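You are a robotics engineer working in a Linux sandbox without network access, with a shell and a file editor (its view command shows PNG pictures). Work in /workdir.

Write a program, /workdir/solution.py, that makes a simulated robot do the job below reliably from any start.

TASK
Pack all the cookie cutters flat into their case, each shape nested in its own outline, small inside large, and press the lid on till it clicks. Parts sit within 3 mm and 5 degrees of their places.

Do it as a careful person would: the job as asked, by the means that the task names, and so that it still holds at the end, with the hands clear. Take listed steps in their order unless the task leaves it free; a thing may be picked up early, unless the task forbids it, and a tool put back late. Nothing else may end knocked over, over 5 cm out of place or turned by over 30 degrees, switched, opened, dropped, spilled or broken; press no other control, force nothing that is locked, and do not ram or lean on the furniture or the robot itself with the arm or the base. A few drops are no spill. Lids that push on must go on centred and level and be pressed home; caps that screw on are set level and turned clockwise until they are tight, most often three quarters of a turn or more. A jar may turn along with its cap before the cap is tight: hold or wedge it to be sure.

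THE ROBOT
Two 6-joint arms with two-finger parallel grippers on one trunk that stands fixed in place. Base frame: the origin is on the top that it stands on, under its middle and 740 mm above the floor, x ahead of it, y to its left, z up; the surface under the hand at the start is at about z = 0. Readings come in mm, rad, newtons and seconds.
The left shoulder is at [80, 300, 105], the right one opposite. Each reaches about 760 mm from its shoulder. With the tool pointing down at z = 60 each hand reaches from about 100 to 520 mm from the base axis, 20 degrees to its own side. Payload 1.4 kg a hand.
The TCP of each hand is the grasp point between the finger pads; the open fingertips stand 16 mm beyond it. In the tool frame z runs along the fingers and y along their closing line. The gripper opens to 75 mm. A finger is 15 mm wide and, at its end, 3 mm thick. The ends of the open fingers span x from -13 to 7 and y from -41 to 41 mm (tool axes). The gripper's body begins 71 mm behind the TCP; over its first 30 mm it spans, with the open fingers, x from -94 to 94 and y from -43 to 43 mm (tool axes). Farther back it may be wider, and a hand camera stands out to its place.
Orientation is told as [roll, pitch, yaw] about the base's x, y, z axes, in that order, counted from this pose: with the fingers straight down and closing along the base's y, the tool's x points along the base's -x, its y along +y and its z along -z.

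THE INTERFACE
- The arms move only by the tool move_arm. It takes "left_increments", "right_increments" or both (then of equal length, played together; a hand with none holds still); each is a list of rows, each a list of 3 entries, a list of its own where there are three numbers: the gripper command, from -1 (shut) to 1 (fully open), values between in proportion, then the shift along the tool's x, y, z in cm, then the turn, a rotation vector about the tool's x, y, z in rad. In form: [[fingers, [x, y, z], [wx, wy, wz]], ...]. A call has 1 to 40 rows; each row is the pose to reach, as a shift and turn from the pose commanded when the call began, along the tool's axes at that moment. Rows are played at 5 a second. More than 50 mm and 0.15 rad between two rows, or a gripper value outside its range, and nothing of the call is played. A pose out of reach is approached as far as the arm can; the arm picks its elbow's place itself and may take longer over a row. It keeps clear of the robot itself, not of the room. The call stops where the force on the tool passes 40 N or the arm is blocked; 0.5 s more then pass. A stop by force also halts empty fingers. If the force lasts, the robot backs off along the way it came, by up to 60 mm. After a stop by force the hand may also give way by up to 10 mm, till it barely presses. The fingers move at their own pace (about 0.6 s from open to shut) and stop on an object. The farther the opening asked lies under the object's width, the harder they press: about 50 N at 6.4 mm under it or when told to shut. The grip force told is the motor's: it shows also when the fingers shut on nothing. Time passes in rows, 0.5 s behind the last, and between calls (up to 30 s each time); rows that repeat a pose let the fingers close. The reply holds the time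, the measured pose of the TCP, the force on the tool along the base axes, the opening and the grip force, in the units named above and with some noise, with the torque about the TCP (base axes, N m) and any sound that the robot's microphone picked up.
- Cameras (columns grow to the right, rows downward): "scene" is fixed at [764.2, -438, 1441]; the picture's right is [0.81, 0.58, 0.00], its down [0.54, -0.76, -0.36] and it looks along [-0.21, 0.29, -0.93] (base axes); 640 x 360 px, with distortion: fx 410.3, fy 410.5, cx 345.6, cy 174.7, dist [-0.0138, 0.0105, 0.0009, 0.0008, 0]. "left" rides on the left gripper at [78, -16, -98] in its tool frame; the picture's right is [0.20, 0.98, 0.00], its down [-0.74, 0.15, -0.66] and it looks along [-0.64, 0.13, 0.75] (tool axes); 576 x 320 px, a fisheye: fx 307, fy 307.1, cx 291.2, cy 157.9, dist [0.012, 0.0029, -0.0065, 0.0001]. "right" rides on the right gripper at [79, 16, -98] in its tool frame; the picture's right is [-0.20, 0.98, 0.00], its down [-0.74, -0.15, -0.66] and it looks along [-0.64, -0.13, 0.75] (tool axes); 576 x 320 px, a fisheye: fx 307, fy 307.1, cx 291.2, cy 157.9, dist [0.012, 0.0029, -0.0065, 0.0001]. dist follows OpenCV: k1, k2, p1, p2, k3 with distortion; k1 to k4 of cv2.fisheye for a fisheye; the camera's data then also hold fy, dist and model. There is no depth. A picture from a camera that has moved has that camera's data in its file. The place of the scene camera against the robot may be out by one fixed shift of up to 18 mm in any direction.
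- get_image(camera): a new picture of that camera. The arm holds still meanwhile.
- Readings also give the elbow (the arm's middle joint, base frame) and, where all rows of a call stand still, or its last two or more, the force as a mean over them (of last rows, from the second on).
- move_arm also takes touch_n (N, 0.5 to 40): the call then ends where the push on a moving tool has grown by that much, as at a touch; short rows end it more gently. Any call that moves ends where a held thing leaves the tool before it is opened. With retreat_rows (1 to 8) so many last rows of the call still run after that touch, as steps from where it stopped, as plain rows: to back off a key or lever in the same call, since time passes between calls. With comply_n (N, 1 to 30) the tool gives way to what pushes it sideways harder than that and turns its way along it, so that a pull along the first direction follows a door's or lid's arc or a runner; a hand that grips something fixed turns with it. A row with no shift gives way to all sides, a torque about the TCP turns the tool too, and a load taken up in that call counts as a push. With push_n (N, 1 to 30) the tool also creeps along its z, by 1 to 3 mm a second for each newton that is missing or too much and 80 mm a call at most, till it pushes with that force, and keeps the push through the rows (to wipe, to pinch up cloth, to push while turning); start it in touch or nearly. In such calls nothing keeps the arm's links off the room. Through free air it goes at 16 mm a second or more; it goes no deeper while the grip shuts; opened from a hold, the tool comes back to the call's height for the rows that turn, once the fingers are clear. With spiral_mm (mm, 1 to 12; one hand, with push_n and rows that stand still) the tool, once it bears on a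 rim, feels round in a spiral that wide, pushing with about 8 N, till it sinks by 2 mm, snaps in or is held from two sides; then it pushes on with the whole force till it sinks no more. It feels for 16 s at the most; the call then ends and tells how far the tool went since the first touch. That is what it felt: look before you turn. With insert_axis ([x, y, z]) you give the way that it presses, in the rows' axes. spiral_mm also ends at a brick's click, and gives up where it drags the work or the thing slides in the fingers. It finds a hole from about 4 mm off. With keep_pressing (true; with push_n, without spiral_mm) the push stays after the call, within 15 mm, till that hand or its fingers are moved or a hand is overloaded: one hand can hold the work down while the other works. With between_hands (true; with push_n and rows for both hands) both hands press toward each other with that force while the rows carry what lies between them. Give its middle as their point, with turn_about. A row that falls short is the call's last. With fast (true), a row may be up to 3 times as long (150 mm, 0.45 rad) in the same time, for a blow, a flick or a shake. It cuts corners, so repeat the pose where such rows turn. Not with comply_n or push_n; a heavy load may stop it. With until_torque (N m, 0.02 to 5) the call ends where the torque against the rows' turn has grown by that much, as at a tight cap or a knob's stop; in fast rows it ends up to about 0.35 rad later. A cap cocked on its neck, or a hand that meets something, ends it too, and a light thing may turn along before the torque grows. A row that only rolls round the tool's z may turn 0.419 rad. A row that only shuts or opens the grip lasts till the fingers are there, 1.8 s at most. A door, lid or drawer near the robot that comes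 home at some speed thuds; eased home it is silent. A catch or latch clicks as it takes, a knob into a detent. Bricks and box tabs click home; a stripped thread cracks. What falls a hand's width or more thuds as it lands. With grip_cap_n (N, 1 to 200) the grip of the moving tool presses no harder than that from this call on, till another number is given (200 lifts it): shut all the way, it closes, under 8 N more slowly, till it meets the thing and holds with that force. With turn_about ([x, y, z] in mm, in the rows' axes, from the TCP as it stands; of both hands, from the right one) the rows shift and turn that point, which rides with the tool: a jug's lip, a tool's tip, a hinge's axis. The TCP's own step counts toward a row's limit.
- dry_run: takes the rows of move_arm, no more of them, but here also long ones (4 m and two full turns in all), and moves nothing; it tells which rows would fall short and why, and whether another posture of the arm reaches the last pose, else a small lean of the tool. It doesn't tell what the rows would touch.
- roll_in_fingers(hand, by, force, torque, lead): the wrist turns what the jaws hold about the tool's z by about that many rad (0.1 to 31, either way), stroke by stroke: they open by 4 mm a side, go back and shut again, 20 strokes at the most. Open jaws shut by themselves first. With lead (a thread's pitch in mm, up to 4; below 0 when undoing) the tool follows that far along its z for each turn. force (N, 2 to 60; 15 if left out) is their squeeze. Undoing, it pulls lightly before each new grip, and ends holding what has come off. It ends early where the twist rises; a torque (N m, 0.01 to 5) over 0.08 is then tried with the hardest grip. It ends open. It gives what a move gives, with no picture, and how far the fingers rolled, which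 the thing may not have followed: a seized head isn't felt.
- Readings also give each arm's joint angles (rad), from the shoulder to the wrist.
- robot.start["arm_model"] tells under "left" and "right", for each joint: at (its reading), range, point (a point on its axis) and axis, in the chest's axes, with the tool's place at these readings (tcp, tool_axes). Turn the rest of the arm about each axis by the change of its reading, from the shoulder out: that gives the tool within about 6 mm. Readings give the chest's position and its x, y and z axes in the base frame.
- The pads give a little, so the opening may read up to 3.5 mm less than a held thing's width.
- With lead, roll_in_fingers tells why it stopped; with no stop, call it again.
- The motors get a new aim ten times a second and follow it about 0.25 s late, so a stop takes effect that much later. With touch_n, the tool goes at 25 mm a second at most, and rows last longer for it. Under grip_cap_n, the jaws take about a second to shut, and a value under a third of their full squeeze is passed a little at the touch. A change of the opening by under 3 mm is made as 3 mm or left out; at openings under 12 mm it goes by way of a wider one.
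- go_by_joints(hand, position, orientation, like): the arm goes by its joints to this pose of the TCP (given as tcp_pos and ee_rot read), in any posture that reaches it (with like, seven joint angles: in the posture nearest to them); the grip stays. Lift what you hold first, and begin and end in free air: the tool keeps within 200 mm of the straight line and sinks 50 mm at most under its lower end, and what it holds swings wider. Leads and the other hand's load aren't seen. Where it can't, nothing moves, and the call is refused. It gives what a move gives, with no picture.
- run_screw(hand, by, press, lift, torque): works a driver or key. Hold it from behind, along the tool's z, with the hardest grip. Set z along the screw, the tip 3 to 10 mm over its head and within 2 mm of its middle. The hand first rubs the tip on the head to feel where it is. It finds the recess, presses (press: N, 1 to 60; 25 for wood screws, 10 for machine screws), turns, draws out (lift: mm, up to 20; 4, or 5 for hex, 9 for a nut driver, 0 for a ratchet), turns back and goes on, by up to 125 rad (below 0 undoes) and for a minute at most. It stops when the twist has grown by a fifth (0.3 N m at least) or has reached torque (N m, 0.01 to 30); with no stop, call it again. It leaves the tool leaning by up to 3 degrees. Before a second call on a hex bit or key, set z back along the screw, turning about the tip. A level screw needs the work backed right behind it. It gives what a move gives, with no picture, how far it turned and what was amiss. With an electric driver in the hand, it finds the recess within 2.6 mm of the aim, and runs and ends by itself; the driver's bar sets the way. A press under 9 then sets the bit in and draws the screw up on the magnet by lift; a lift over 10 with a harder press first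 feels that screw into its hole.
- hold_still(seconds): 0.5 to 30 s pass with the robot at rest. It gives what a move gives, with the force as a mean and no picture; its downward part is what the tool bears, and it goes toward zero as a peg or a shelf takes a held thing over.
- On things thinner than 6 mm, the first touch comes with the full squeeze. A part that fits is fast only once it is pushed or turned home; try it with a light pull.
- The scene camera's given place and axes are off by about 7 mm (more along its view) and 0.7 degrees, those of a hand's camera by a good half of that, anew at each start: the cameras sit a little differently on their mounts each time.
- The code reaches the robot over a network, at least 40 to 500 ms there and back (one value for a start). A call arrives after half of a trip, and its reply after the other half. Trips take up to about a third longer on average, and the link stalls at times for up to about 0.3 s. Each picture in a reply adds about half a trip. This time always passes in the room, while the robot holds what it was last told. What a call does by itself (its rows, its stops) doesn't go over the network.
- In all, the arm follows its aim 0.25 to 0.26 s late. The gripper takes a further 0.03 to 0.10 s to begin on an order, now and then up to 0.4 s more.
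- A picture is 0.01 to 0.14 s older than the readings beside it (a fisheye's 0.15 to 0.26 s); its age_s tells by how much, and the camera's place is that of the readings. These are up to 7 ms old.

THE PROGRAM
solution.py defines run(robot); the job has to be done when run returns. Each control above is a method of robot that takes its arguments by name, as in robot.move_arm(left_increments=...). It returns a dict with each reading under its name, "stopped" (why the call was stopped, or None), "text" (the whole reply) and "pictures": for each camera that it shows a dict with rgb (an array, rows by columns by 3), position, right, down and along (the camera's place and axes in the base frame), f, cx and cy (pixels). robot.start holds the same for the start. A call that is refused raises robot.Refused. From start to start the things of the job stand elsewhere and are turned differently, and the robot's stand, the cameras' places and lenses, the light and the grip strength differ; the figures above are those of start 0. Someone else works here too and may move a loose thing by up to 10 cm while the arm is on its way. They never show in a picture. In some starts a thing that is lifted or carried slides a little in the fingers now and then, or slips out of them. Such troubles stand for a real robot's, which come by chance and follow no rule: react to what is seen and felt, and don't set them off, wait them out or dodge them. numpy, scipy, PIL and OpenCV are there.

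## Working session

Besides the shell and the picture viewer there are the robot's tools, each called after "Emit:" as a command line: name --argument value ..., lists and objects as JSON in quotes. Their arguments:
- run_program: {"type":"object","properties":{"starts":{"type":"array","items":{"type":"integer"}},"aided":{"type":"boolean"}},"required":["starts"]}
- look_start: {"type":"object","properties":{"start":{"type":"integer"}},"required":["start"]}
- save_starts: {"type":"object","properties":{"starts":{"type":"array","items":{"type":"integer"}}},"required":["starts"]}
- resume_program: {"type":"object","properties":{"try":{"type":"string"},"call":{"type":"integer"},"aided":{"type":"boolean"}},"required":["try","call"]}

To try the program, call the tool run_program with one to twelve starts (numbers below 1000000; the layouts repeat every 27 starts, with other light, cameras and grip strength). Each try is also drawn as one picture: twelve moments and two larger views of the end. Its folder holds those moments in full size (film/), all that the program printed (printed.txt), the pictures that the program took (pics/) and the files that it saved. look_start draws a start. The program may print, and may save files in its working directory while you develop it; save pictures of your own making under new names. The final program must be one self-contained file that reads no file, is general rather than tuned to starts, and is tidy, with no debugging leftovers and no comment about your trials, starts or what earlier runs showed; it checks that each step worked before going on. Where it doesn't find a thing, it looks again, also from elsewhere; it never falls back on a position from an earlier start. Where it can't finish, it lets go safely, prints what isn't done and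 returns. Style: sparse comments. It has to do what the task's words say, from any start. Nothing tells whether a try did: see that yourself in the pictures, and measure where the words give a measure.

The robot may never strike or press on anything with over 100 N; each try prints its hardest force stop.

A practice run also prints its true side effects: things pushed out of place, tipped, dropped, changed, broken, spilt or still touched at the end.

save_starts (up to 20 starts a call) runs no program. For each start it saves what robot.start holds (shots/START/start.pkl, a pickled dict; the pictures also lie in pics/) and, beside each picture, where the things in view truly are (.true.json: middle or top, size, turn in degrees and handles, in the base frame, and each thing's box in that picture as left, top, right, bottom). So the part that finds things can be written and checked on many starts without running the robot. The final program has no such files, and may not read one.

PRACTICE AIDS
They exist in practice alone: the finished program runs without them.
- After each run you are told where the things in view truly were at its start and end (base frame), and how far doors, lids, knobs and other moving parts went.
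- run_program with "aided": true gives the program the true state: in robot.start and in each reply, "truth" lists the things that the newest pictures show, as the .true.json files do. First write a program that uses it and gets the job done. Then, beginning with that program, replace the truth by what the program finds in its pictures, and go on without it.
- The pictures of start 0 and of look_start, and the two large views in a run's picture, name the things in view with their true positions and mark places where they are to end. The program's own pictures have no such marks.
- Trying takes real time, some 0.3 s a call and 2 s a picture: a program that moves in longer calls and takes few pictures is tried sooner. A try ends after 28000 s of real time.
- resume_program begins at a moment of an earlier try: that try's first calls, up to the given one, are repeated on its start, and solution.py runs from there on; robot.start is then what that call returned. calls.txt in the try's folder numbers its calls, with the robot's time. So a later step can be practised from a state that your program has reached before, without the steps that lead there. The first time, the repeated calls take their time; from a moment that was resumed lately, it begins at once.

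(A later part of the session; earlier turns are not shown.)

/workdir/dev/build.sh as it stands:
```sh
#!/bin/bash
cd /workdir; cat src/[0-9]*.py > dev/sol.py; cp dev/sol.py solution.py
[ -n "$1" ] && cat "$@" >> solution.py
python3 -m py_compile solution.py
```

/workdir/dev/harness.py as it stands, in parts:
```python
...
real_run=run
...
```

```bash
cd /workdir; ls -t dev | head -30; cat dev/strip.py; cat dev/ed.py; ls dev/*tail* dev/*spy* dev/*aid* 2>/dev/null; cat src/50_arm.py
```

```text
t168.py
final_076.py
sol.py
m11.py
t167.py
e202.py
t166.py
heldlids.pkl
t165.py
t164.py
t163.py
sheet.py
final_073.py
e201.py
t162.py
e200.py
t161.py
t160.py
t159.py
t158.py
t157.py
t156.py
t155.py
t154.py
t153.py
t152.py
m10.py
t151.py
t150.py
m15.py
"""strip.py: builds the final solution.py from src, without the dev lines"""
import glob,re,ast,py_compile
parts=[]
for f in sorted(glob.glob('/workdir/src/[0-9]*.py')):
    if '15_log' in f: continue
    t=''.join(l for l in open(f) if not l.rstrip().endswith('#D')).strip('\n')
    parts.append(t)
s='\n\n\n'.join(parts)+'\n'
s=re.sub(r'\n{4,}','\n\n\n',s)
assert not re.search(r'(?<![.\w])log\(',s)
open('/workdir/solution.py','w').write(s); py_compile.compile('/workdir/solution.py',doraise=True)
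L=s.splitlines(); print(len(L),'lines; >120:',sum(len(l)>120 for l in L),'longest',max(map(len,L)))
# unused names
tree=ast.parse(s)
loads={n.id for n in ast.walk(tree) if isinstance(n,ast.Name) and isinstance(n.ctx,ast.Load)}|{n.attr for n in ast.walk(tree) if isinstance(n,ast.Attribute) and isinstance(n.ctx,ast.Load)}
for n in ast.walk(tree):
    if isinstance(n,(ast.FunctionDef,ast.ClassDef)) and n.name not in loads and not n.name.startswith('__') and n.name!='run': print('unused def',n.name)
    if isinstance(n,ast.Attribute) and isinstance(n.ctx,ast.Store) and n.attr not in loads: print('unused attr',n.attr,n.lineno)
    if isinstance(n,ast.FunctionDef):
        st={m.id for m in ast.walk(n) if isinstance(m,ast.Name) and isinstance(m.ctx,ast.Store)}|{a.arg for a in n.args.args}
        ld={m.id for m in ast.walk(n) if isinstance(m,ast.Name) and isinstance(m.ctx,ast.Load)}
        u=st-ld-{'_','self'}
        if u: print('unused local',n.name,u)
for n in tree.body:
    if isinstance(n,ast.Assign):
        for m in ast.walk(n.targets[0]):
            if isinstance(m,ast.Name) and m.id not in loads: print('unused const',m.id)
def sub(f,a,b,n=1):
    f='/workdir/src/'+f; s=open(f).read(); assert s.count(a)>=1,(f,a); open(f,'w').write(s.replace(a,b) if n==0 else s.replace(a,b,n))
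def between(f,a,b,new):
    """replaces from the start of a up to the start of b"""
    f='/workdir/src/'+f; s=open(f).read(); i=s.index(a); j=s.index(b,i) if b else len(s); open(f,'w').write(s[:i]+new+s[j:])
class Joints:
    """Drives an arm by its joint angles, allowing for the friction and the play of its gears."""

    PLAY = np.array([2.6, 0, 0, 0, 0, 0]) / 1000
    GAIN = np.array([.6, .8, 1.1, .45, .4, .6])
    STICK = np.array([[5, 23, 15, 12, 14, 16], [5, 29, 24, 11, 14, 16]]) / 1000
    SCATTER = np.array([2.5, 3., 2.8, 1.2, 1.5, 2.5]) / 1000
    STIFFNESS = np.array([80, 80, 80, 12, 10, 10]) * 1000

    def __init__(self, robot, side):
        self.robot, self.side, self.chain = robot, side, Chain(robot.start, side)
        self.drag = np.array([[4, 14, 9, 9, 8, 8], [4, 17, 17, 9, 8, 8]]) / 1000
        self.stick = self.STICK.copy()
        self.opening, self.q, self.heard = 75., np.zeros(6), ''
        self.read(robot.start)
        self.aim, self.sure = self.motor, False

    def read(self, reply):
        q = np.array(reply[self.side + '_joint angles'])[[0, 1, 3, 4, 5, 6]] - [0, 0, 0, 0, PI / 2, 0]
        if self.side == 'left':
            q *= [-1, 1, 1, 1, -1, -1]
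        weight = np.array([10, 10, 10, 1500, 1500, 1500])
        J = self.chain.jacobian(q) * weight[:, None]
        miss = twist(inv(self.chain.forward(q)) @ read_pose(reply, self.side)) * weight
        self.motor = q + np.linalg.solve(J.T @ J + 2000 ** 2 * np.eye(6), J.T @ miss)
        self.q = np.clip(self.q, self.motor - self.PLAY, self.motor + self.PLAY)
        self.width = reply[self.side + '_finger_gap']
        self.heard += ' '.join(line for line in reply.get('text', '').splitlines() if 'heard' in line)
        self.reply = reply

    def balls(self, q):
        """Centres and radii of balls that enclose the arm."""
        hand = apply(self.chain.forward(q), [[-35, 0, -95], [0, 0, 0], [80, 0, -105]])
        line = np.vstack([self.chain.base * [1, 1, 0], self.chain.base, self.chain.joints(q), hand])
        line = np.c_[line, (35, 40, 42, 40, 45, 60, 40, 30)]
        return (line[:-1] + np.linspace(0, 1, 7)[:, None, None] * np.diff(line, axis=0)).reshape(-1, 4)

    def jump(self, q):
        """Goes to joint angles by the robot's own way. This absolute order makes the commanded pose known."""
        T = self.chain.forward(q)
        angles = Rotation.from_matrix((T @ DOWN)[:3, :3]).as_euler('xyz')
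        try:
            self.read(self.robot.go_by_joints(hand=self.side, position=T[:3, 3].tolist(), orientation=angles.tolist(),
                                              like=list(self.reply[self.side + '_joint angles'])))
        except self.robot.Refused:
            log('ANCHOR refused')  #D
            return
        self.aim, self.sure = (self.motor, False) if self.reply['stopped'] else (q, True)

    def anchor(self):
        self.jump(np.clip(self.motor, self.chain.low + [.03, .03, .05, .03, .03, .03], self.chain.high - .03))
        self.doubt_friction(.01)

    def doubt_friction(self, limit):
        """Forgets what a touch may have added to the learned friction."""
        self.stick = np.clip(self.stick, self.STICK - limit, self.STICK + limit)

    def rows(self, path):
        back, rows, turn = inv(self.chain.forward(self.aim)), [], np.zeros(3)
        for q in path:
            d = twist(back @ self.chain.forward(q))
            turn = min(d[3:], d[3:] - 2 * PI * unit(d[3:]), key=lambda w: norm(w - turn))
            rows.append([self.opening / 37.5 - 1, (d[:3] / 10).tolist(), turn.tolist()])
        return {self.side + '_increments': rows}

    def objection(self, path):
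        """What the robot has against a path: None, or 'way', or 'end' if its last pose is at fault."""
        orders = self.in_range(self.orders(path, 38.)[0])
        text = self.robot.dry_run(**self.rows(orders[::-((len(orders) - 1) // 40 + 1)][::-1]))['text']
        log('dry', text[:200], quiet=True) if 'short' in text else 0  #D
        return None if 'short' not in text else 'end' if 'no clear posture' in text else 'way'

    def in_range(self, path):
        return np.clip(path, self.chain.low + .002, self.chain.high - .002)

    def play(self, path, **options):
        """Plays joint angles as rows and tells whether they ran to their end."""
        for k in range(0, len(path), 24):
            part = self.in_range(path[k:k + 24])
            self.read(self.robot.move_arm(**self.rows(part), **options))
            self.aim = part[-1]
            if self.reply['stopped'] or 'out of reach' in self.reply['text'] or 'short' in self.reply['text']:
                log('STOP', self.reply['text'].split('_elbow')[-1].replace('\n', ' ')[:400])  #D
                self.aim, self.sure = self.motor, False
                return False
        return True

    def grip(self, opening, **options):
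        self.opening = min(opening, 75.)
        self.play([self.aim], **options)

    def spaced(self, path, step, careful=True):
        """The path after its first point, cut into rows of at most step mm."""
        fine = [a + (b - a) * k / 4 for a, b in zip(path, path[1:]) for k in range(4)] + path[-1:]
        poses = [self.chain.forward(q) for q in fine]
        sizes = [max(np.multiply(gap(A, B), (1, 330))) for A, B in zip(poses, poses[1:])]
        # Quick moves of a stretched arm read as a large force.
        sizes = np.maximum(sizes, [np.abs(b - a)[1:3].max() * 300 / max(a[2] - FOREARM_BEND, .15) * careful
                                   for a, b in zip(fine, fine[1:])])
        length = np.r_[0, np.cumsum(sizes) + 1e-6 * np.arange(1, len(fine))]
        marks = np.linspace(0, length[-1], int(length[-1] / step) + 2)[1:]
        return list(np.array([np.interp(marks, length, column) for column in np.array(fine).T]).T)

    def friction(self, table, way, q):
        """How far an order has to lead each joint that goes that way. The shoulder's friction grows with its load."""
        return way * table[(way < 0).astype(int), range(6)] * [1, 1.25 * self.chain.loads(q)[0] + .25, 1, 1, 1, 1]

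    def orders(self, path, step):
        """Rows that lead each joint along a path by its friction, with the joints' last ways and changes."""
        link, way, legs = self.q, np.zeros(6), [[self.aim]]
        for q in path:
            change = q - link
            if (change * way < -.002)[1:3].any():  # a heavy joint has to arrive before it turns back
                legs.append(legs[-1][-1:])
            way = np.where(np.abs(change) > .002, np.sign(change), way)
            link = np.where(np.abs(change) > .002, q, link)
            legs[-1].append(q + self.friction(self.drag, way, q) + way * self.PLAY)
        return [q for leg in legs for q in self.spaced(leg, step) + leg[-1:] * 2], way, change

    def follow(self, path, step=38., free=True, **options):
        """Runs through joint angles and, in free air, learns the joints' friction from where they stop."""
        orders, way, change = self.orders(path, step)
        self.q = self.q - 10 * way
        done = self.play(orders, **options)
        log('follow', (self.q - path[-1]) * 1000, way.astype(int), quiet=True)  #D
        if done and free:
            short = (path[-1] - self.q) * way * (np.abs(change) > .008)
            self.drag[(way < 0).astype(int), range(6)] += np.clip(.3 * short, -.003, .003)
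        return done

    def pressed(self, q, force):
        """The order that makes the tool bear down with that force where it rests at q."""
        return q - force * self.chain.jacobian(q)[:3].T @ self.chain.forward(q)[2, :3] / self.STIFFNESS

    def nudge(self, change, free=True):
        """Shifts joints by small angles with one pulse just past their static friction."""
        before, sign, way, joint = self.motor, np.sign(change), (change < 0).astype(int), np.arange(6)
        turn = np.where(change != 0, self.q + change + sign * self.PLAY - before, 0)
        peak, end = before + self.friction(self.stick, sign, before) + turn / self.GAIN, before + turn
        if not self.play(self.spaced([self.aim, peak], 46., False) + self.spaced([peak, end], 46., False) + [end]):
            raise Trouble('the arm was stopped')
        short = (end - self.motor) * sign * free
        log('nudge', turn * 1000, (self.motor - before) * 1000, self.stick[way, joint] * abs(sign) * 1000, quiet=True)  #D
        self.stick[way, joint] = np.clip(self.stick[way, joint] + np.clip(.6 * short / self.GAIN, -.006, .005), 0, .06)

    def best_nudge(self, J, miss):
        """The joint shifts that best undo a weighted miss, given that each shift scatters."""
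        best, least, size = np.zeros(6), dot(miss, miss), dot(J.T, J.T)
        for used in itertools.product((False, True), repeat=6):
            used = np.array(used)
            if used.any() and not (used[2] and self.q[2] < FOREARM_BEND + .45):  # a stretched elbow jumps
                A, change = J[:, used], np.zeros(6)
                change[used] = np.linalg.solve(A.T @ A + np.diag(.012 * size[used] + 1), A.T @ miss)
                cost = norm(J @ change - miss) ** 2 + dot(size, used * self.SCATTER ** 2 + .012 * change ** 2)
                if cost < least:
                    best, least = change, cost
        return best


FINGER = np.array([[16, -7.1, 5.5, 2.1], [-15.2, -30, 8, 6.2], [-49.8, -47, 8.3, 20.5], [-63.7, -64, 9.7, 24]])


def finger_solids(side, width):
    """A finger as three wedges, in the tool's frame."""
    cuts = np.array([[[x, side * (width / 2 + .8 + y), z] for x in (back, front) for y in (0, thick)]
                     for z, back, front, thick in FINGER])
    return np.concatenate([cuts[:-1], cuts[1:]], axis=1)


class Arm(Joints):
    """An arm that learns from its camera how its true pose differs from the readings.

    The state of the Kalman filter: joint offsets (6), sag under load (3), the
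    camera's seat (6), and x, y, yaw of the case (3) and of one other thing (3).
    """

    SLOT = {'case': slice(15, 18), 'thing': slice(18, 21)}

    def __init__(self, robot, side):
        super().__init__(robot, side)
        self.state = np.r_[np.zeros(6), .018, -.03, .03, np.zeros(12)]
        self.cover = np.diag(np.r_[.002, [.04] * 5, .012, .025, .03, [4.] * 3, [.007] * 3, [1e3] * 6] ** 2)
        self.seat, self.seated = pose((79, 16 if side == 'right' else -16, -98)), False
        self.last_look = self.q

    def offsets(self, q, state):
        return state[:6] + np.r_[0, state[6:9] * (self.chain.loads(q) - [.6, .35, 0]), 0, 0]

    def tool(self, q=None, state=None):
        q, state = self.q if q is None else q, self.state if state is None else state
        return self.chain.forward(q + self.offsets(q, state))

    def mount(self, state=None):
        state = self.state if state is None else state
        return pose(state[9:12], state[12:15]) @ self.seat

    def camera(self):
        return self.tool() @ self.mount()

    def angles(self, T):
        """The readings at which the tool truly has pose T."""
        q = self.chain.inverse(T)
        return q - self.offsets(q - self.state[:6], self.state)

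    def margin(self, T):
        """How far the joints stay from their ends at pose T, both truly and as they read."""
        return min(self.chain.margin(self.angles(T)), (self.chain.inverse(T)[2] - FOREARM_BEND - .1) / 2)

    def folded(self, radius, swing=0.):
        """A pose of the tool near the arm's foot, pointing down."""
        return hand_pose(*self.chain.base[:2] + radius * unit_at(swing), 100, swing, 0)

    def parked(self):
        """A pose of the tool high enough for the other hand to pass under it."""
        return hand_pose(*self.chain.base[:2] + (250, 0), 420, 0, 1.2)

    def loosen(self):
        """Allows for a change of the joints' offsets, as under a new load."""
        self.cover[:6, :6] += np.diag([.002, .008, .008, .012, .008, .008]) ** 2

    def look(self, empty):
        """A picture of the hand's camera, with the gripper marked as blocking it."""
        view = View(self.robot.get_image(camera=self.side)['pictures'][self.side])
        if not self.seated:
            self.seat, self.seated = inv(read_pose(self.reply, self.side)) @ view.told, True
        moved, self.last_look = np.abs(self.q - self.last_look).sum(), self.q
        self.cover[:12, :12] += np.diag([.002] * 6 + [0] * 3 + [.25] * 3) ** 2 * moved
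        if empty and self.width > 12:
            for side in (-1, 1):
                self.find_fingertip(view, finger_solids(side, self.width))
        solids = np.vstack([finger_solids(side, self.width) for side in (-1, 1)])
        mask = view.paint(apply(inv(self.mount()), solids))
        mask[PALM_ROW + 3:, 100:480] = 1
        view.blocked = cv2.dilate(mask, np.ones((7, 7), np.uint8)).astype(np.float32)
        view.mount, view.slot = self.mount(), (self.width / 2 + 2) * (self.width > 28)
        return view

    def correct(self, predict, noise, gate):
        """One iterated Kalman step; predict gives the miss for a state."""
        state = self.state
        for _ in range(3):
            miss = predict(state)
            J = np.array([predict(state + 1e-5 * e) - miss for e in np.eye(len(state))]).T / 1e-5
            S = J @ self.cover @ J.T + noise(J)
            miss = miss + J @ (self.state - state)
            K = np.linalg.solve(S, J @ self.cover).T
            state = self.state - K @ miss
        if miss @ np.linalg.solve(S, miss) > gate ** 2:
            return False
        self.state, self.cover = state, self.cover - K @ S @ K.T
        return True

    def find_fingertip(self, view, solids):
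        """Learns the camera's seat, which changes a little with the posture, from where a fingertip shows."""
        def pixel(state):
            return view.pixel(apply(inv(self.mount(state)), solids[0, :4].mean(0)))

        tip = pixel(self.state)
        u, v = (tip - [20, 16]).astype(int)
        shape = view.paint(apply(inv(self.mount()), solids), (u, v), (40, 44), 8).astype(np.float32)
        shape = cv2.GaussianBlur(cv2.resize(shape, (40, 44), interpolation=cv2.INTER_AREA), (0, 0), .7)
        window = cv2.GaussianBlur(view.rgb[v - 26:v + 70, u - 26:u + 66].max(2), (0, 0), .7)
        edge, slope = np.dstack(np.gradient(-shape)), np.dstack(np.gradient(window))
        slope /= np.sqrt(cv2.dilate(dot(slope, slope), np.ones((5, 5))) + 9)[..., None]
        score = cv2.matchTemplate(slope, edge, cv2.TM_CCORR) * norm(edge).max() / dot(edge, edge).sum()
        _, best, _, at = cv2.minMaxLoc(cv2.resize(score, None, fx=10, fy=10, interpolation=cv2.INTER_CUBIC))
        seen = tip + (np.array(at) + .5) / 10 - 26.5
        took = best > .92 and self.correct(lambda state: pixel(state) - seen, lambda J: np.eye(2) * .7 ** 2, 4)  #D
        log('tip', best, seen - tip, took, self.state[9:12], quiet=True)  #D
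        return  #D
        if best > .92:
            self.correct(lambda state: pixel(state) - seen, lambda J: np.eye(2) * .7 ** 2, 4)

    def place_of(self, slot, state=None):
        return flat(*(self.state if state is None else state)[self.SLOT[slot]])

    def learn(self, slot, fit, fresh=False):
        """Takes in the sight of a thing that stands flat on the table, and tells where it is."""
        def miss(state):
            camera = self.tool(self.q, state) @ self.mount(state)
            return twist(inv(camera @ fit.place) @ self.place_of(slot, state))

        def noise(J):
            play = J[:, :6] * np.array([3, 1, 1, 1.5, 2, 2]) / 1000
            floor = np.array([.3, .3, .6, .006, .006, .004]) ** 2
            return 3 * np.linalg.inv(fit.information) + np.diag(floor) + play @ play.T

        part = self.SLOT[slot]
        self.cover[part, part] += np.diag([1, 1, .02]) ** 2 * (slot == 'thing')
        if fresh or not self.correct(miss, noise, 6):
            T = self.camera() @ fit.place
            self.state[part] = T[0, 3], T[1, 3], yaw_of(T)
            self.cover[part] = self.cover[:, part] = 0
            self.cover[part, part] = np.diag([100., 100., .3]) ** 2
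            self.correct(miss, noise, 6)
        return self.place_of(slot)

    def miss(self, point, goal, q=None):
        """How a frame that rides on the tool lies off a goal, along and about the goal's axes."""
        return twist(inv(goal) @ self.tool(q) @ point)

    def turns_for(self, point, goal, shift):
        """The turns of the base, the shoulder and the wrist that shift such a frame along the goal's axes."""
        joints = np.array([BY_BASE, BY_SHOULDER, BY_WRIST])
        J = np.array([self.miss(point, goal, self.q + 1e-5 * e) - self.miss(point, goal) for e in joints]).T / 1e-5
        return np.linalg.solve(J[:3], shift) @ joints

    def trim(self, point, goal, tolerance, tries=4):
        """Nudges on till the readings have the frame within the tolerance of the goal."""
        for _ in range(tries):
            now = self.miss(point, goal)
            if norm(now / tolerance) < 1:
                break
            J = np.array([self.miss(point, goal, self.q + 1e-5 * e) - now for e in np.eye(6)]).T / 1e-5
            now[2] = np.clip(now[2], -7, 7)
            change = self.best_nudge(J / np.c_[tolerance], -now / tolerance)
            if not change.any():
                break
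            self.nudge(change * min(1, .04 / np.abs(change).max()))

    def shoulder_turn(self, T, drop, plumb=False):
        """Joint changes that lower pose T by the shoulder. Near the arm's foot the wrist keeps the way plumb."""
        reach = norm(T[:2, 3] - self.chain.base[:2]) - SHOULDER
        if reach < 240 or plumb:
            return self.turns_for(inv(self.tool()) @ T, pose(T[:3, 3]), (0, 0, -drop)) * (BY_SHOULDER + BY_WRIST)
        return BY_SHOULDER * drop / reach

    def swung(self, T, rise):
        return self.tool(self.q - self.shoulder_turn(T, rise)) @ inv(self.tool()) @ T

    def sink(self, point, goal, plumb=False):
        """Brings a frame to the goal's height by the shoulder, in short steps, unless it is pushed aside."""
        start, way = self.q, self.shoulder_turn(goal, 1., plumb)
        self.doubt_friction(.005)
        for attempt in range(6):
            miss, on_course = self.miss(point, goal), start + way * (self.q - start)[1] / way[1]
            if abs(miss[2]) < 1.2 or miss[2] > 0 and norm((miss - self.miss(point, goal, on_course))[:2]) > 1.5:
                break
            self.nudge(way * min(miss[2], 3. if way[3] else 4.) + (on_course - self.q) * (way != 0), free=attempt == 0)
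```

```bash
cd /workdir; cat src/20_parts.py; ls runs/075_* runs/074_* | head -60; tail -80 runs/075_start*/solution.py | tail -100
```

```text
# ---------------------------------------------------------------- the parts

WALL, HEIGHT, NEST_STEP = 2., 22., 3.5
CASE_HALF, CASE_FOOT, CASE_FLOOR, CASE_RIDGE, CASE_RIM = 95.6, 4.2, 8., 13., 34.6
LID_HALF, LID_TOP, KNOB_RADIUS, KNOB_FOOT, KNOB_TOP = 100., 13.5, 16.2, 34., 42.
COLOURS = ('red', 'yellow', 'blue', 'white')
SIZES = ('large', 'medium', 'small', 'tiny')
POCKETS = {'star': (-45., 45.), 'heart': (45., 45.), 'round': (-45., -45.), 'square': (45., -45.)}
SYMMETRY = {'star': 5, 'heart': 1, 'round': 24, 'square': 4}


def large_outline(shape):
    if shape == 'star':
        return circle(31.7, 10)[:, ::-1] * [-1, 1] * np.tile([1, .6], 5)[:, None]
    if shape == 'heart':
        a = np.linspace(-PI / 4, 3 * PI / 4, 8)
        lobe = 17.26 * np.c_[np.cos(a), np.sin(a)] + [12.3, 9.66]
        return np.vstack([[0, -27.04], lobe, lobe[-2::-1] * [-1, 1]])
    return circle(29.95) if shape == 'round' else square(25.5)


def outline_of(shape, level):
    return grown(large_outline(shape), -NEST_STEP * level)


def likeness(rgb, colour):
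    """How surely pixels are of a colour, from 0 to 1."""
    r, g, b = np.moveaxis(rgb, -1, 0)
    if colour == 'red':
        return ramp((r - g - .7 * np.abs(g - b)) / (r + 15), .2, .36)
    if colour == 'yellow':
        return ramp((np.minimum(g, .95 * r) - b - 2 * np.maximum(g - r, 0)) / (r + 15), .17, .3)
    if colour == 'blue':
        return ramp((b - (r + g) / 2) / (b + 15), .16, .3)
    return ramp((r + b - 1.9 * g) / (g + 15), -.12, 0) * ramp(g, 70, 130)


HUE = {'red': (1, -.6, -.6), 'yellow': (.5, .5, -1.2), 'blue': (-1.2, 0, 1),
       'white': (.5, 0, .5), 'brown': (-.33, -.33, -.33), 'wood': (0, .7, .3)}


class Body:
    """Upright walls, with sample points on the edges that a picture can show.

    A ring is (outline, wall, foot, top, colour, kind). The top of a 'thin'
    ring shows as one bright band; 'ridge' and 'box' rings show as outlines
    against what lies behind them, a box only on its outside.
    """

    def __init__(self, rings, spacing=2.5):
        rows, walls = [], []

        def along(P):
            e = np.roll(P, -1, 0) - P
            length = norm(e)
            count = np.maximum(1, np.round((length - 1.5) / spacing).astype(int))
            i = np.repeat(np.arange(len(P)), count)
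            f = np.concatenate([(np.arange(k) + .5) / k - .5 for k in count])
            t = unit(e)[i]
            p = P[i] + e[i] / 2 + t * (f * np.maximum(length[i] - 1.5, 0))[:, None]
            return p, t, t[:, ::-1] * [1, -1]

        def add(p, z, tangent, face, other, width=0.):
            zero = np.zeros((len(p), 1))
            vectors = [np.c_[v, zero] if v.ndim == 2 else zero + v for v in (tangent, face, other)]
            rows.append(np.c_[p, zero + z, np.hstack(vectors), zero + width, zero + HUE[colour]])

        for outline, wall, foot, top, colour, kind in rings:
            if kind == 'thin':
                p, t, n = along(grown(outline, -wall / 2))
                add(p, top, t, n, UP, wall)
                self.colour = colour
            for P, side in ((outline, 1), (grown(outline, -wall), -1)):
                walls.append(np.c_[P, np.roll(P, -1, 0) - P, np.tile([foot, top], (len(P), 1))])
                if kind == 'box' and side < 0:
                    continue
                p, t, n = along(P)
                add(p, foot, t, side * n, -UP)
                if kind != 'thin':
                    add(p, top, t, side * n, UP)
                if side > 0:
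                    n = unit(np.roll(P, -1, 0) - P)[:, ::-1] * [1, -1]
                    for z in np.arange(foot + 3, top - 3, 3.2):
                        add(P, z, UP, n, np.roll(n, 1, 0))
        rows = np.vstack(rows)
        self.points, self.tangent, self.face, self.other = np.split(rows[:, :12], 4, axis=1)
        self.width, self.hue = rows[:, 12], rows[:, 13:]
        self.start, self.run, self.span = np.split(np.vstack(walls), 3, axis=1)

    def hides(self, eye, X, beyond):
        """Whether a wall cuts the sight lines from eye to X, up to that share of their length."""
        D, w, e = X - eye, self.start - eye[:2], self.run
        det = np.outer(D[:, 0], e[:, 1]) - np.outer(D[:, 1], e[:, 0]) + 1e-9
        t = (w[:, 0] * e[:, 1] - w[:, 1] * e[:, 0]) / det
        u = (np.outer(D[:, 1], w[:, 0]) - np.outer(D[:, 0], w[:, 1])) / det
        z = eye[2] + t * D[:, 2:]
        return ((u >= 0) & (u <= 1) & (t > 0) & (t < beyond)
                & (z > self.span[:, 0]) & (z < self.span[:, 1])).any(1)

    def visible(self, eye):
        """The samples that show from eye, and the way out of the body across each."""
        V = eye - self.points
        i = np.flatnonzero(((dot(V, self.face) > 0) != (dot(V, self.other) > 0)) | (self.width > 0))
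        band, X = self.width[i] > 0, self.points[i]
        out = unit(np.cross(self.tangent[i], V[i]))
        out *= np.sign(dot(out, self.face[i] + self.other[i] * ~band[:, None]))[:, None]
        ok = np.empty(len(i), bool)
        ok[band] = ~self.hides(eye, X[band], .995)
        ok[~band] = ~self.hides(eye, (X + .7 * out)[~band], 2) & ~self.hides(eye, X[~band], .97)
        return i[ok], out[ok]


@functools.lru_cache(None)
def case_body():
    rings = [(grown(large_outline(shape), 5.15) + at, 3.7, CASE_FLOOR, CASE_RIDGE, 'brown', 'ridge')
             for shape, at in POCKETS.items()]
    body = Body(rings + [(square(CASE_HALF), 3., CASE_FOOT, CASE_RIM, 'white', 'box')], 3.5)
    body.points[body.points[:, 2] == CASE_FOOT, :2] *= 1.006
    return body


class LidBody(Body):
    def hides(self, eye, X, beyond):
        t = (LID_TOP - eye[2]) / (X[:, 2] - eye[2])
        hit = eye + t[:, None] * (X - eye)
        return super().hides(eye, X, beyond) | (t > 0) & (t < min(beyond, .99)) & (np.abs(hit[:, :2]).max(1) < LID_HALF)


@functools.lru_cache(None)
def lid_body():
    return LidBody([(square(LID_HALF), LID_HALF - 1, 0., LID_TOP, 'red', 'box'),
                    (circle(KNOB_RADIUS), KNOB_RADIUS - 1, KNOB_FOOT, KNOB_TOP, 'wood', 'box')], 3.5)


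@functools.lru_cache(None)
def cutter_body(shape, level):
    return Body([(outline_of(shape, level), WALL, 0., HEIGHT, COLOURS[level], 'thin')], 2.)


runs/074_start413:
calls.txt
film
film.png
log.pkl
log.txt
pics
printed.txt
solution.py

runs/075_start413:
calls.txt
film
film.png
log.pkl
log.txt
pics
printed.txt
solution.py
            self.clicked = 'snap' in arm.heard or 'click' in arm.heard

        rest = arm.angles(raised(seat, -8) @ inv(self.grasp))
        for turn in (0, .03, -.03, 0):
            press(rest + [0, 0, 0, 0, 0, turn], 5, 6)
        seated, rest = arm.miss(self.grasp, seat)[2] < -6.5, arm.q
        for force in (14, 20, 26, 32, 38, 46, 56):
            if seated and not self.clicked and arm.width > 20:
                press(rest, force, 9)
        arm.play(arm.spaced([arm.aim, arm.q], 14, False))
        if not self.clicked:
            raise Trouble('the lid did not click' if seated else 'the lid did not settle on the case')

    def close(self):
        if not self.clicked:
            self.fetch_lid()
            self.attempts += 1
            self.press_lid(self.seat_lid(len(self.plan.shunned)))
        if self.held is not None:
            self.let_go(50)
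        self.climb()
        lid = Lid(raised(self.table.case, CASE_RIM - 11))
        self.see_lid(lid, self.go_and_look(apply(lid.place, LID_TOP * UP), len(self.plan.shunned), heights=(150, 200)))
        log('END', twist(inv(self.table.case) @ lid.place))  #D
        if gap(lid.place, self.table.case)[0] > 45 or tilt_of(lid.place) > .06:
            raise Trouble('the lid does not lie level on the case')


def run(robot):
    job = Closer(robot)
    try:
        job.persist(job.prepare, 3)
        job.pack()
        job.persist(job.close, 12)
        print('The cutters are packed and the lid has clicked shut.')
    except Trouble as trouble:
        job.let_go_safely()
        left = [f'{SIZES[level]} {shape}' for level in range(4) for shape in job.table.missing(level)]
        print(f'Not done, as {trouble}. Not packed: {", ".join(left) or "none"}.',
              'The lid has clicked.' if job.clicked else 'The lid is not on.')

import pickle, time, traceback
LOG=[]; LIMIT=900
class Spy:
    def __init__(s,robot): s.r=robot; s.start=robot.start; s.Refused=robot.Refused
    def __getattr__(s,name):
        def f(**kw):
            t=time.time()
            if len(LOG)>LIMIT: raise RuntimeError('call limit')
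            try: r=getattr(s.r,name)(**kw)
            except s.Refused as e: LOG.append(dict(call=name,kw=kw,refused=str(e))); raise
            k=dict(r)
            if 'pictures' in k: k['pictures']={c:dict(p,rgb=cv2.imencode('.png',np.asarray(p['rgb']))[1]) for c,p in k['pictures'].items()}
            LOG.append(dict(call=name,kw=kw,r=k,dt=time.time()-t))
            if name=='get_image': log('#%d'%len(LOG),kw['camera'])
            return r
        return f
real_run=run
def run(robot):
    t=time.time()
    try: dev_main(Spy(robot))
    except Exception: log(traceback.format_exc()); print(traceback.format_exc()[-200:])
    finally:
        print('calls',len(LOG),'real',round(time.time()-t))
        if True:
            pickle.dump((robot.start,LOG),open('log.pkl','wb')); open('log.txt','w').write('\n'.join(LINES))
LIMIT=420
def dev_main(robot):
    robot.start["pictures"]["scene"]=robot.get_image(camera="scene")["pictures"]["scene"]
    P=Closer(robot)
    for shape in POCKETS:
        P.table.nests[shape]=[Cutter(l,P.table.seat(shape),shape) for l in range(3 if shape=='round' else 2,-1,-1)]
    P.table.case=flat(368,-198,-PI/4); P.table.trust['case']=.68
    P.prepare()
    P.persist(P.fetch_lid,5)
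    P.table.case=flat(-61,36)@P.table.case@flat(0,0,.45)
    P.arm.state[15:18]=*P.table.case[:2,3],yaw_of(P.table.case)
    log('belief moved')
    P.persist(P.close,12)
    print('done')
```

```bash
cd /workdir; cat dev/m11.py; echo ------; ls dev/*.py | grep -v '/t[0-9]\|/e[0-9]' ; echo; grep -l "class Spy" dev/*.py; cat dev/t168.py; ls dev/replay* 2>/dev/null; cat dev/m10.py; nproc
```

```text
LIMIT=420
def dev_main(robot):
    robot.start["pictures"]["scene"]=robot.get_image(camera="scene")["pictures"]["scene"]
    P=Closer(robot)
    for shape in POCKETS:
        P.table.nests[shape]=[Cutter(l,P.table.seat(shape),shape) for l in range(3 if shape=='round' else 2,-1,-1)]
    P.table.case=flat(368,-198,-PI/4); P.table.trust['case']=.68
    P.prepare()
    P.persist(P.fetch_lid,5)
    P.table.case=flat(-61,36)@P.table.case@flat(0,0,.45)
    P.arm.state[15:18]=*P.table.case[:2,3],yaw_of(P.table.case)
    log('belief moved')
    P.persist(P.close,12)
    print('done')
------
dev/aim.py
dev/bundle.py
dev/cal_case.py
dev/cal_cut.py
dev/calls.py
dev/cont.py
dev/cont2.py
dev/dump_held.py
dev/dump_white.py
dev/ed.py
dev/evalset.py
dev/final_052.py
dev/final_073.py
dev/final_076.py
dev/fit0.py
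dev/fit1.py
dev/freeze.py
dev/harness.py
dev/jolt.py
dev/lay.py
dev/ld.py
dev/lib0.py
dev/m1.py
dev/m10.py
dev/m11.py
dev/m12.py
dev/m13.py
dev/m14.py
dev/m15.py
dev/m2.py
dev/m3.py
dev/m4.py
dev/m5.py
dev/m6.py
dev/m7.py
dev/m9.py
dev/mkset.py
dev/mont.py
dev/ov.py
dev/p20.py
dev/p21.py
dev/p8.py
dev/p9.py
dev/pics.py
dev/probe_base.py
dev/replay.py
dev/rp.py
dev/score.py
dev/seq.py
dev/series.py
dev/sheet.py
dev/shorts.py
dev/showlog.py
dev/sol.py
dev/stops.py
dev/strip.py
dev/t_kin.py
dev/t_plan.py
dev/t_top.py
dev/t_vis.py
dev/thaw.py
dev/tilts.py
dev/tip.py
dev/tl.py
dev/tr.py
dev/tv.py
dev/vis0.py
dev/vw.py
dev/x.py
dev/zoom.py

dev/harness.py
dev/probe_base.py
import json,glob,pickle,sys,re
from sol import *
CASE={420:(269,-297,135),421:(438,-198,-45),422:(438,-198,-45),423:(403,-233,-45),425:(368,-127,-45),428:(438,-198,-45),429:(269,-297,135),430:(368,-127,-45),431:(368,-127,-45),438:(500,-80,0),440:(368,-198,-45),454:(368,198,-135)}
rows=[]
for s,(x,y,a) in CASE.items():
    side='left' if s==454 else 'right'; case=flat(x,y,np.radians(a))
    st=pickle.load(open(f'/workdir/shots/{s%27}/start.pkl','rb')); mount=inv(read_pose(st,side))@View(st['pictures'][side]).told
    F=sorted(glob.glob(f'/workdir/runs/076_start{s}/pics/*_{side}.json'),key=lambda f:-int(f.split('/')[-1].split('_')[0]))
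    best={}; good=0
    for f in F[:70]:
        j=json.load(open(f)); j['rgb']=cv2.imread(f[:-4]+'png')[...,::-1].copy(); v=View(j)
        if not v.inside(v.pixel(apply(inv(v.told),case[:3,3])),20) or norm(v.told[:2,3]-case[:2,3])>200: continue
        solids=np.vstack([finger_solids(k,60) for k in (-1,1)]); m=v.paint(apply(inv(mount),solids)); m[PALM_ROW+3:,100:480]=1
        v.blocked=cv2.dilate(m,np.ones((9,9),np.uint8)).astype(np.float32)
        cont=lambda T:[(cutter_body(sh,0),T@flat(*p,0,CASE_FLOOR)) for sh,p in POCKETS.items()]
        T=inv(v.told)@case; T=v.slide(case_body(),T,50,cont(T)); fit=v.fit(case_body(),T,(15,15,15,.08,.08,.1),(14,11)+ROUGH,cont(T))
        if not fit.good(.55,60): continue
        good+=1
        for sh,p in POCKETS.items():
            seat=fit.place@flat(*p,0,CASE_FLOOR); out=[]
            for level in range(4 if sh=='round' else 3):
                oth=[(cutter_body(sh,l),seat) for l in range(4 if sh=='round' else 3) if l!=level]+[(case_body(),fit.place)]
                c=v.fit(cutter_body(sh,level),seat,(2,2,.3,.008,.008,.05),(4,3,2,2),oth); d=twist(inv(seat)@c.place)
                out.append((c.share*(c.count>20),norm(d[:2]),abs(np.degrees(d[5]))*(sh!='round')))
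            out=np.array(out); eye=inv(seat)[:3,3]; q=out[:,0].min()-.5*norm(eye[:2])/eye[2]
            if q>best.get(sh,(-9,))[0]:
                g=np.stack(np.meshgrid(np.linspace(-42,42,105),np.linspace(42,-42,105)),-1)
                uv=v.pixel(apply(seat,np.dstack([g,g[...,0]*0+HEIGHT]))).astype(np.float32)
                best[sh]=(q,out,cv2.remap(j['rgb'][...,::-1].copy(),uv,None,cv2.INTER_CUBIC))
        if good==4: break
    print(s,' | '.join(f"{sh[:2]} {best[sh][1][:,1].max():.1f}mm {best[sh][1][:,2].max():.1f}d sh{best[sh][1][:,0].min():.2f}" for sh in best))
    col=np.vstack([best[sh][2] for sh in POCKETS]); cv2.putText(col,str(s),(2,12),0,.45,(0,0,0),2); rows.append(col)
cv2.imwrite('../pics/nests076.png',np.hstack(rows))
dev/replay.py
LIMIT=330
class Done(BaseException): pass
def dev_main(robot):
    P=Closer(robot)
    P.prepare(); P.table.loose=[]; P.table.list_cutters=lambda spots:None
    fl=P.find_lid
    def find():
        lid=fl(); t=[t for t in P.arm.reply.get('truth',[]) if 'lid' in t['name']]; R=P.plan.polar(lid.place[:2,3])[1]
        log('LIDAT',P.arm.side,lid.place[:2,3],R,np.degrees(wrap(yaw_of(lid.place)-P.plan.polar(lid.place[:2,3])[0],PI/2)),[(x['centre'],x['yaw']) for x in t])
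        print(P.arm.side[0],round(R),end=' ')
        if R<640: raise Done
        return lid
    P.find_lid=find
    try: P.persist(P.fetch_lid,5); print('HELD')
    except Done: print('NEAR')
2
```

```bash
cd /workdir; cat dev/harness.py; echo -----; cat dev/replay.py; echo -----; cat dev/rp.py; echo ----; cat dev/showlog.py; echo ---; cat dev/m12.py; echo ---; cat dev/cont.py; echo ---; cat dev/freeze.py dev/thaw.py
```

```text
import pickle, time, traceback
LOG=[]; LIMIT=900
class Spy:
    def __init__(s,robot): s.r=robot; s.start=robot.start; s.Refused=robot.Refused
    def __getattr__(s,name):
        def f(**kw):
            t=time.time()
            if len(LOG)>LIMIT: raise RuntimeError('call limit')
            try: r=getattr(s.r,name)(**kw)
            except s.Refused as e: LOG.append(dict(call=name,kw=kw,refused=str(e))); raise
            k=dict(r)
            if 'pictures' in k: k['pictures']={c:dict(p,rgb=cv2.imencode('.png',np.asarray(p['rgb']))[1]) for c,p in k['pictures'].items()}
            LOG.append(dict(call=name,kw=kw,r=k,dt=time.time()-t))
            if name=='get_image': log('#%d'%len(LOG),kw['camera'])
            return r
        return f
real_run=run
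def run(robot):
    t=time.time()
    try: dev_main(Spy(robot))
    except Exception: log(traceback.format_exc()); print(traceback.format_exc()[-200:])
    finally:
        print('calls',len(LOG),'real',round(time.time()-t))
        if True:
            pickle.dump((robot.start,LOG),open('log.pkl','wb')); open('log.txt','w').write('\n'.join(LINES))
-----
"""python3 replay.py RUN [solution]: replays a run's replies through the present code"""
import sys,pickle,cv2,numpy as np,importlib.util
class Replay:
    replay=True
    class Refused(Exception): pass
    class End(BaseException): pass
    def __init__(s,run,until=None): s.start,s.L=pickle.load(open(f'/workdir/runs/{run}/log.pkl','rb')); s.k=0; s.until=until or len(s.L)
    def __getattr__(s,name):
        def f(**kw):
            if s.k>=s.until: raise s.End()
            e=s.L[s.k]; s.k+=1
            if e['call']!=name: print('DIVERGED at',s.k,e['call'],name); raise s.End()
            if 'refused' in e: raise s.Refused(e['refused'])
            return unpack(e['r'])
        return f
def unpack(r):
    r=dict(r)
    if 'pictures' in r: r['pictures']={c:dict(p,rgb=cv2.imdecode(p['rgb'],1)) for c,p in r['pictures'].items()}
    return r
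def module(path):
    spec=importlib.util.spec_from_file_location('m',path); m=importlib.util.module_from_spec(spec); spec.loader.exec_module(m); return m
def until(run,n,path=None):
    """state of the program just after call n"""
    m=module(path or f'/workdir/runs/{run}/solution.py'); R=Replay(run,n); keep=[]
    init=m.Worker.__init__
    def spy(self,robot): keep.append(self); init(self,robot)
    m.Worker.__init__=spy
    look=m.Arm.look; views=[]
    def l(self):
        v=look(self); v.cam=self.camera(); v.n=R.k; views.append(v); return v
    m.Arm.look=l
    try: m.dev_main(R)
    except R.End: pass
    except m.Trouble as e: print('trouble',e)
    return m,keep[0],views
-----
import sys,pickle,numpy as np,cv2
from replay import *
def state(run,n,path=None):
    m=module(path or f'/workdir/runs/{run}/solution.py'); R=Replay(run,n); keep=[]
    init=m.Worker.__init__
    def spy(self,robot): keep.append(self); init(self,robot)
    m.Worker.__init__=spy
    look=m.Arm.look; views=[]
    def l(self,**kw):
        v=look(self,**kw); v.cam=self.camera(); v.n=R.k; views.append(v); del views[:-6]; return v
    m.Arm.look=l
    try: m.dev_main(R)
    except R.End: pass
    return m,keep[0],views
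def dump(run,n,name,path=None):
    import dill
----
import sys; sys.path.insert(0,'/workdir/dev')
from lib0 import *
np.set_printoptions(precision=1,suppress=True,linewidth=200,floatmode='fixed',sign=' ')
st,log=pickle.load(open(sys.argv[1]+'/log.pkl','rb'))
K={h:Kin(st,h) for h in('left','right')}
for e in log:
    if 'pic' in e: continue
    h=e['h'];k=K[h];q=np.array(e[h+'_joint angles'])[J];p,R=pose(e,h)
    qm=k.ik(p,R,q); qc=k.ik(e['cp'],e['cR'],q)
    print('%-6s%6.1f'%(e['tag'],e['time_s']),e['cp'],'err',p-e['cp'],'dq',((qm-qc)*1000).round().astype(int),'q',(q*1000).round().astype(int),e['stopped'] or '')
---
LIMIT=330
def lid_truth(job):
    r=job.robot.get_image(camera='scene')
    return next((flat(*t['centre'][:2],np.radians(t['yaw'])) for t in r['truth'] if 'lid' in t['name']),None)
def trace(job,poses,each=None):
    arm,lead=job.arm,np.zeros(3)
    for k,T in enumerate(poses):
        arm.follow([arm.angles(pose(lead)@T)],step=6,free=False)
        miss=(T-arm.tool()@pose((0,0,16))@pose((0,0,-16)))[:3,3]
        miss=apply(T,16*UP)-apply(arm.tool(),16*UP)
        lead=np.clip(lead+miss*[.7,.7,.5],-15,15)
        if each: each(k,miss)
def dev_main(robot):
    global print
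    import builtins; say=builtins.print; print=lambda *a:None
    job=Closer(robot); job.persist(job.prepare,3); table=job.table; res=[]
    table.loose=[]; table.list_cutters=lambda spots:None
    arm,plan=job.arm,job.plan
    hooks=[1.2,1.05,.9,1.2]
    try:
      for trial in range(9):
        try:
            lid=job.find_lid(); place=levelled(lid.place); swing,R=plan.polar(place[:2,3])
            t0=lid_truth(job); S=flat(*(place-t0)[:2,3]); yaw0=wrap(yaw_of(place)-yaw_of(t0),PI/2)
            res.append(f'{R:.0f}')
            if R<745 and hooks and trial%2==0:
                tilt=hooks.pop(0)
                def hook(back,z):
                    return flat(*place[:2,3],swing)@pose((KNOB_RADIUS-back,0,KNOB_TOP+z),(0,-tilt,0))@DOWN@flat(0,0,PI/2,-16+8)
                q=arm.angles(hook(0,3)); path=job.way_to(plan.lifted(q,25),[q])
                if not path: res.append('nohook'); continue
                arm.opening=0; job.travel(path); arm.follow([plan.lifted(q,r) for r in (15,8,0)],step=8,free=False)
                tip=pose(apply(hook(0,3),16*UP)); arm.sink(inv(hook(0,3))@tip,tip)
                log('HOOK',tilt,R,'miss',arm.miss(np.eye(4),hook(0,3))[:3],'tip',apply(inv(flat(*place[:2,3],swing)),apply(arm.tool(),16*UP)))
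                for back in (0,10,20,30,40,50):
                    arm.follow([arm.angles(hook(back,-12))],step=5,free=False)
                    t=S@lid_truth(job); F=flat(*t[:2,3],swing)
                    log(' H',back,'lid R',plan.polar(t[:2,3])[1],'tip',apply(inv(F),apply(arm.tool(),16*UP)),arm.reply[arm.side+'_force'])
                job.climb(); table.lid=levelled(t); continue
            options=[]
            for face,lever,off in itertools.product(np.arange(4)*PI/2,(30,40,50,60,70,80),(0,.2,.4)):
                rel=wrap(yaw_of(place)+face-swing); side=np.sign(rel); theta=abs(rel)-PI/2
                if not -.25<theta<.6: continue
                def tool(spot,clear):
                    sw,reach=plan.polar(spot[:2,3]); tilt=np.interp(reach+120*off**2,(500,700,758),(.05,.8,1.12))
                    return flat(*spot[:2,3],sw+side*off,4)@pose((0,-side*(6+clear),0),(0,-tilt,0))@DOWN@flat(0,0,side*PI/2,-16)
                places,spots=[place],[]
                n=int((97-lever)/6)+1
                for k in range(n):
                    l=side*(lever+6*k); spots.append(places[-1]@flat(0,0,face)@flat(-LID_HALF,l))
                    f=unit_at(side*.3); torque=-100*f[1]-l*f[0]
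                    places.append(places[-1]@flat(*10*unit_at(face+side*.3),10*torque/125**2))
                    if abs(wrap(yaw_of(places[-1])+face-swing))-PI/2<-.3: break
                poses=[tool(spots[0],14),tool(spots[0],5)]+[tool(s,-1) for s in spots]
                if all(plan.rate(raised(T,4),0,['lid']*(k>0),.025)<np.inf for k,T in enumerate(poses)):
                    options.append((plan.polar(places[-1][:2,3])[1]+20*max(theta-off,0),poses,face,side,theta,lever,off,places[-1]))
            for cost,poses,face,side,theta,lever,off,end in sorted(options,key=lambda o:o[0])[:6]:
                stroke=[arm.angles(T) for T in poses]; path=job.way_to(plan.lifted(stroke[0],30),stroke)
                if path: break
            else: res.append('nopush'); break
            arm.opening=0; job.travel(path); job.move([plan.lifted(stroke[0],r) for r in (20,10,0)],step=12,free=False)
            tip=pose(apply(poses[0],16*UP)); arm.sink(inv(poses[0])@tip,tip)
            log('PUSH R',R,'theta',theta,'lever',lever,'off',off,'side',side,'tilt',tilt_of(poses[0]@DOWN),'pred',plan.polar(end[:2,3])[1],len(poses))
            st={'t':place}
            def each(k,miss):
                t=S@lid_truth(job); t=flat(*t[:2,3],yaw_of(place)+wrap(yaw_of(t)+yaw0-yaw_of(place),PI/2)); st['t']=t
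                tipf=apply(inv(t@flat(0,0,face)),apply(arm.tool(),16*UP)); d=inv(place@flat(0,0,face))@t@flat(0,0,face)
                log(' P',k,'miss',miss,'tip',tipf*[1,side,1],'lid',d[:2,3]*[1,side],np.degrees(yaw_of(d))*side,'R',plan.polar(t[:2,3])[1])
            trace(job,poses[1:],each)
            table.lid=st['t']
            job.move([arm.angles(arm.tool()@pose((-8,0,0)))],step=8,free=False); job.climb()
        except Trouble as e:
            log('TROUBLE',e); res.append('T'); job.recover(1)
    finally:
      print=say; print(' '.join(res))
---
def dev_main(robot):
    job=thaw(robot); job.survey(); job.pack(); job.persist(job.close,12); print('done')
---
"""freeze.py RUN N: program state after call N -> dev/frozen.py (for resume_program with dev/thaw.py)"""
from rp import *
import base64,zlib,os
run,n=sys.argv[1],int(sys.argv[2]); m,job,views=state(run,n); sys.modules['m']=m
job.robot=None
for a in (job.arm,job.idle): a.robot=None; a.reply={k:v for k,v in a.reply.items() if k!='pictures'}
job.table.top=None
os.makedirs('frozen',exist_ok=True)
open(f'frozen/{run}_{n}.py','w').write('FROZEN=%r\n'%base64.b64encode(zlib.compress(pickle.dumps(job))))
print(m.LINES[-3:])
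LIMIT=1600
def thaw(robot):
    import base64,zlib,io
    class U(pickle.Unpickler):
        def find_class(s,mod,name): return globals()[name] if mod=='m' else super().find_class(mod,name)
    job=U(io.BytesIO(zlib.decompress(base64.b64decode(FROZEN)))).load(); job.robot=job.arm.robot=job.idle.robot=robot
    return job
def truth(job,*names): return {t['name']:np.r_[t['centre'],t['yaw'],t['tilt']] for t in job.arm.reply.get('truth',[]) if any(n in t['name'] for n in names)}
```

```bash
cd /workdir
cat > dev/m16.py <<'E'
LIMIT=280
def dev_main(robot): real_run(robot)
E
dev/build.sh dev/harness.py dev/m16.py; tail -3 solution.py
```

```text
            pickle.dump((robot.start,LOG),open('log.pkl','wb')); open('log.txt','w').write('\n'.join(LINES))
LIMIT=280
def dev_main(robot): real_run(robot)
```

Emit:
run_program --starts '[432]' --aided true

```text
start 432: the program ran to its end; ended at 346 s after 281 calls; force stops 0; side effects: cc star medium is still touched; picture: runs/078_start432/film.png
truly, at the start (base frame, mm): large star cutter middle [208.0, 167.0, 11.0], turned 174.0 degrees; medium star cutter middle [325.0, -356.0, 11.0], turned -27.0 degrees; small star cutter middle [585.0, -144.0, 11.0], turned -52.0 degrees; large heart cutter middle [501.0, -429.0, 11.0], turned -73.0 degrees; medium heart cutter middle [331.0, -25.0, 11.0], turned 37.0 degrees; small heart cutter middle [649.0, -197.0, 11.0], turned -175.0 degrees; large round cutter middle [610.0, -498.0, 11.0], turned -43.0 degrees; medium round cutter middle [231.0, -176.0, 11.0], turned -63.0 degrees; small round cutter middle [622.0, -373.0, 11.0], turned -83.0 degrees; tiny round cutter middle [184.0, -65.0, 11.0], turned -57.0 degrees; large square cutter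 middle [708.0, -286.0, 11.0], turned -104.0 degrees; medium square cutter middle [106.0, -161.0, 11.0], turned -46.0 degrees; small square cutter middle [299.0, -119.0, 11.0], turned 46.0 degrees; cutter case lid middle [805.0, -118.0, 21.0], turned 120.0 degrees; cookie cutter case middle [438.0, -198.0, 18.0], turned -45.0 degrees
truly, at the end (base frame, mm): large star cutter middle [208.0, 167.0, 11.0], turned 174.0 degrees; medium star cutter middle [438.0, -140.0, 54.0], turned 172.0 degrees; small star cutter middle [440.0, -135.0, 19.0], turned -117.0 degrees; large heart cutter middle [501.0, -429.0, 11.0], turned -73.0 degrees; medium heart cutter middle [331.0, -25.0, 11.0], turned 37.0 degrees; small heart cutter middle [503.0, -198.0, 19.0], turned -45.0 degrees; large round cutter middle [610.0, -498.0, 11.0], turned -43.0 degrees; medium round cutter middle [231.0, -176.0, 11.0], turned -63.0 degrees; small round cutter middle [375.0, -198.0, 19.0], turned -132.0 degrees; tiny round cutter middle [375.0, -198.0, 19.0], turned -108.0 degrees; large square cutter middle [708.0, -286.0, 11.0], turned -104.0 degrees; medium square cutter middle [106.0, -161.0, 11.0], turned -46.0 degrees; small square cutter middle [438.0, -262.0, 19.0], turned -45.0 degrees; cutter case lid middle [805.0, -118.0, 21.0], turned 120.0 degrees; cookie cutter case middle [438.0, -198.0, 18.0], turned -45.0 degrees
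Trying again: the small star cutter does not show in its pocket.
^^^^^^^^^^^^^^^^^^^^^^^^
  File "solution.py", line 2641, in f
    if len(LOG)>LIMIT: raise RuntimeError('call limit')
                       ^^^^^^^^^^^^^^^^^^^^^^^^^^^^^^^^
RuntimeError: call limit

calls 281 real 470
```

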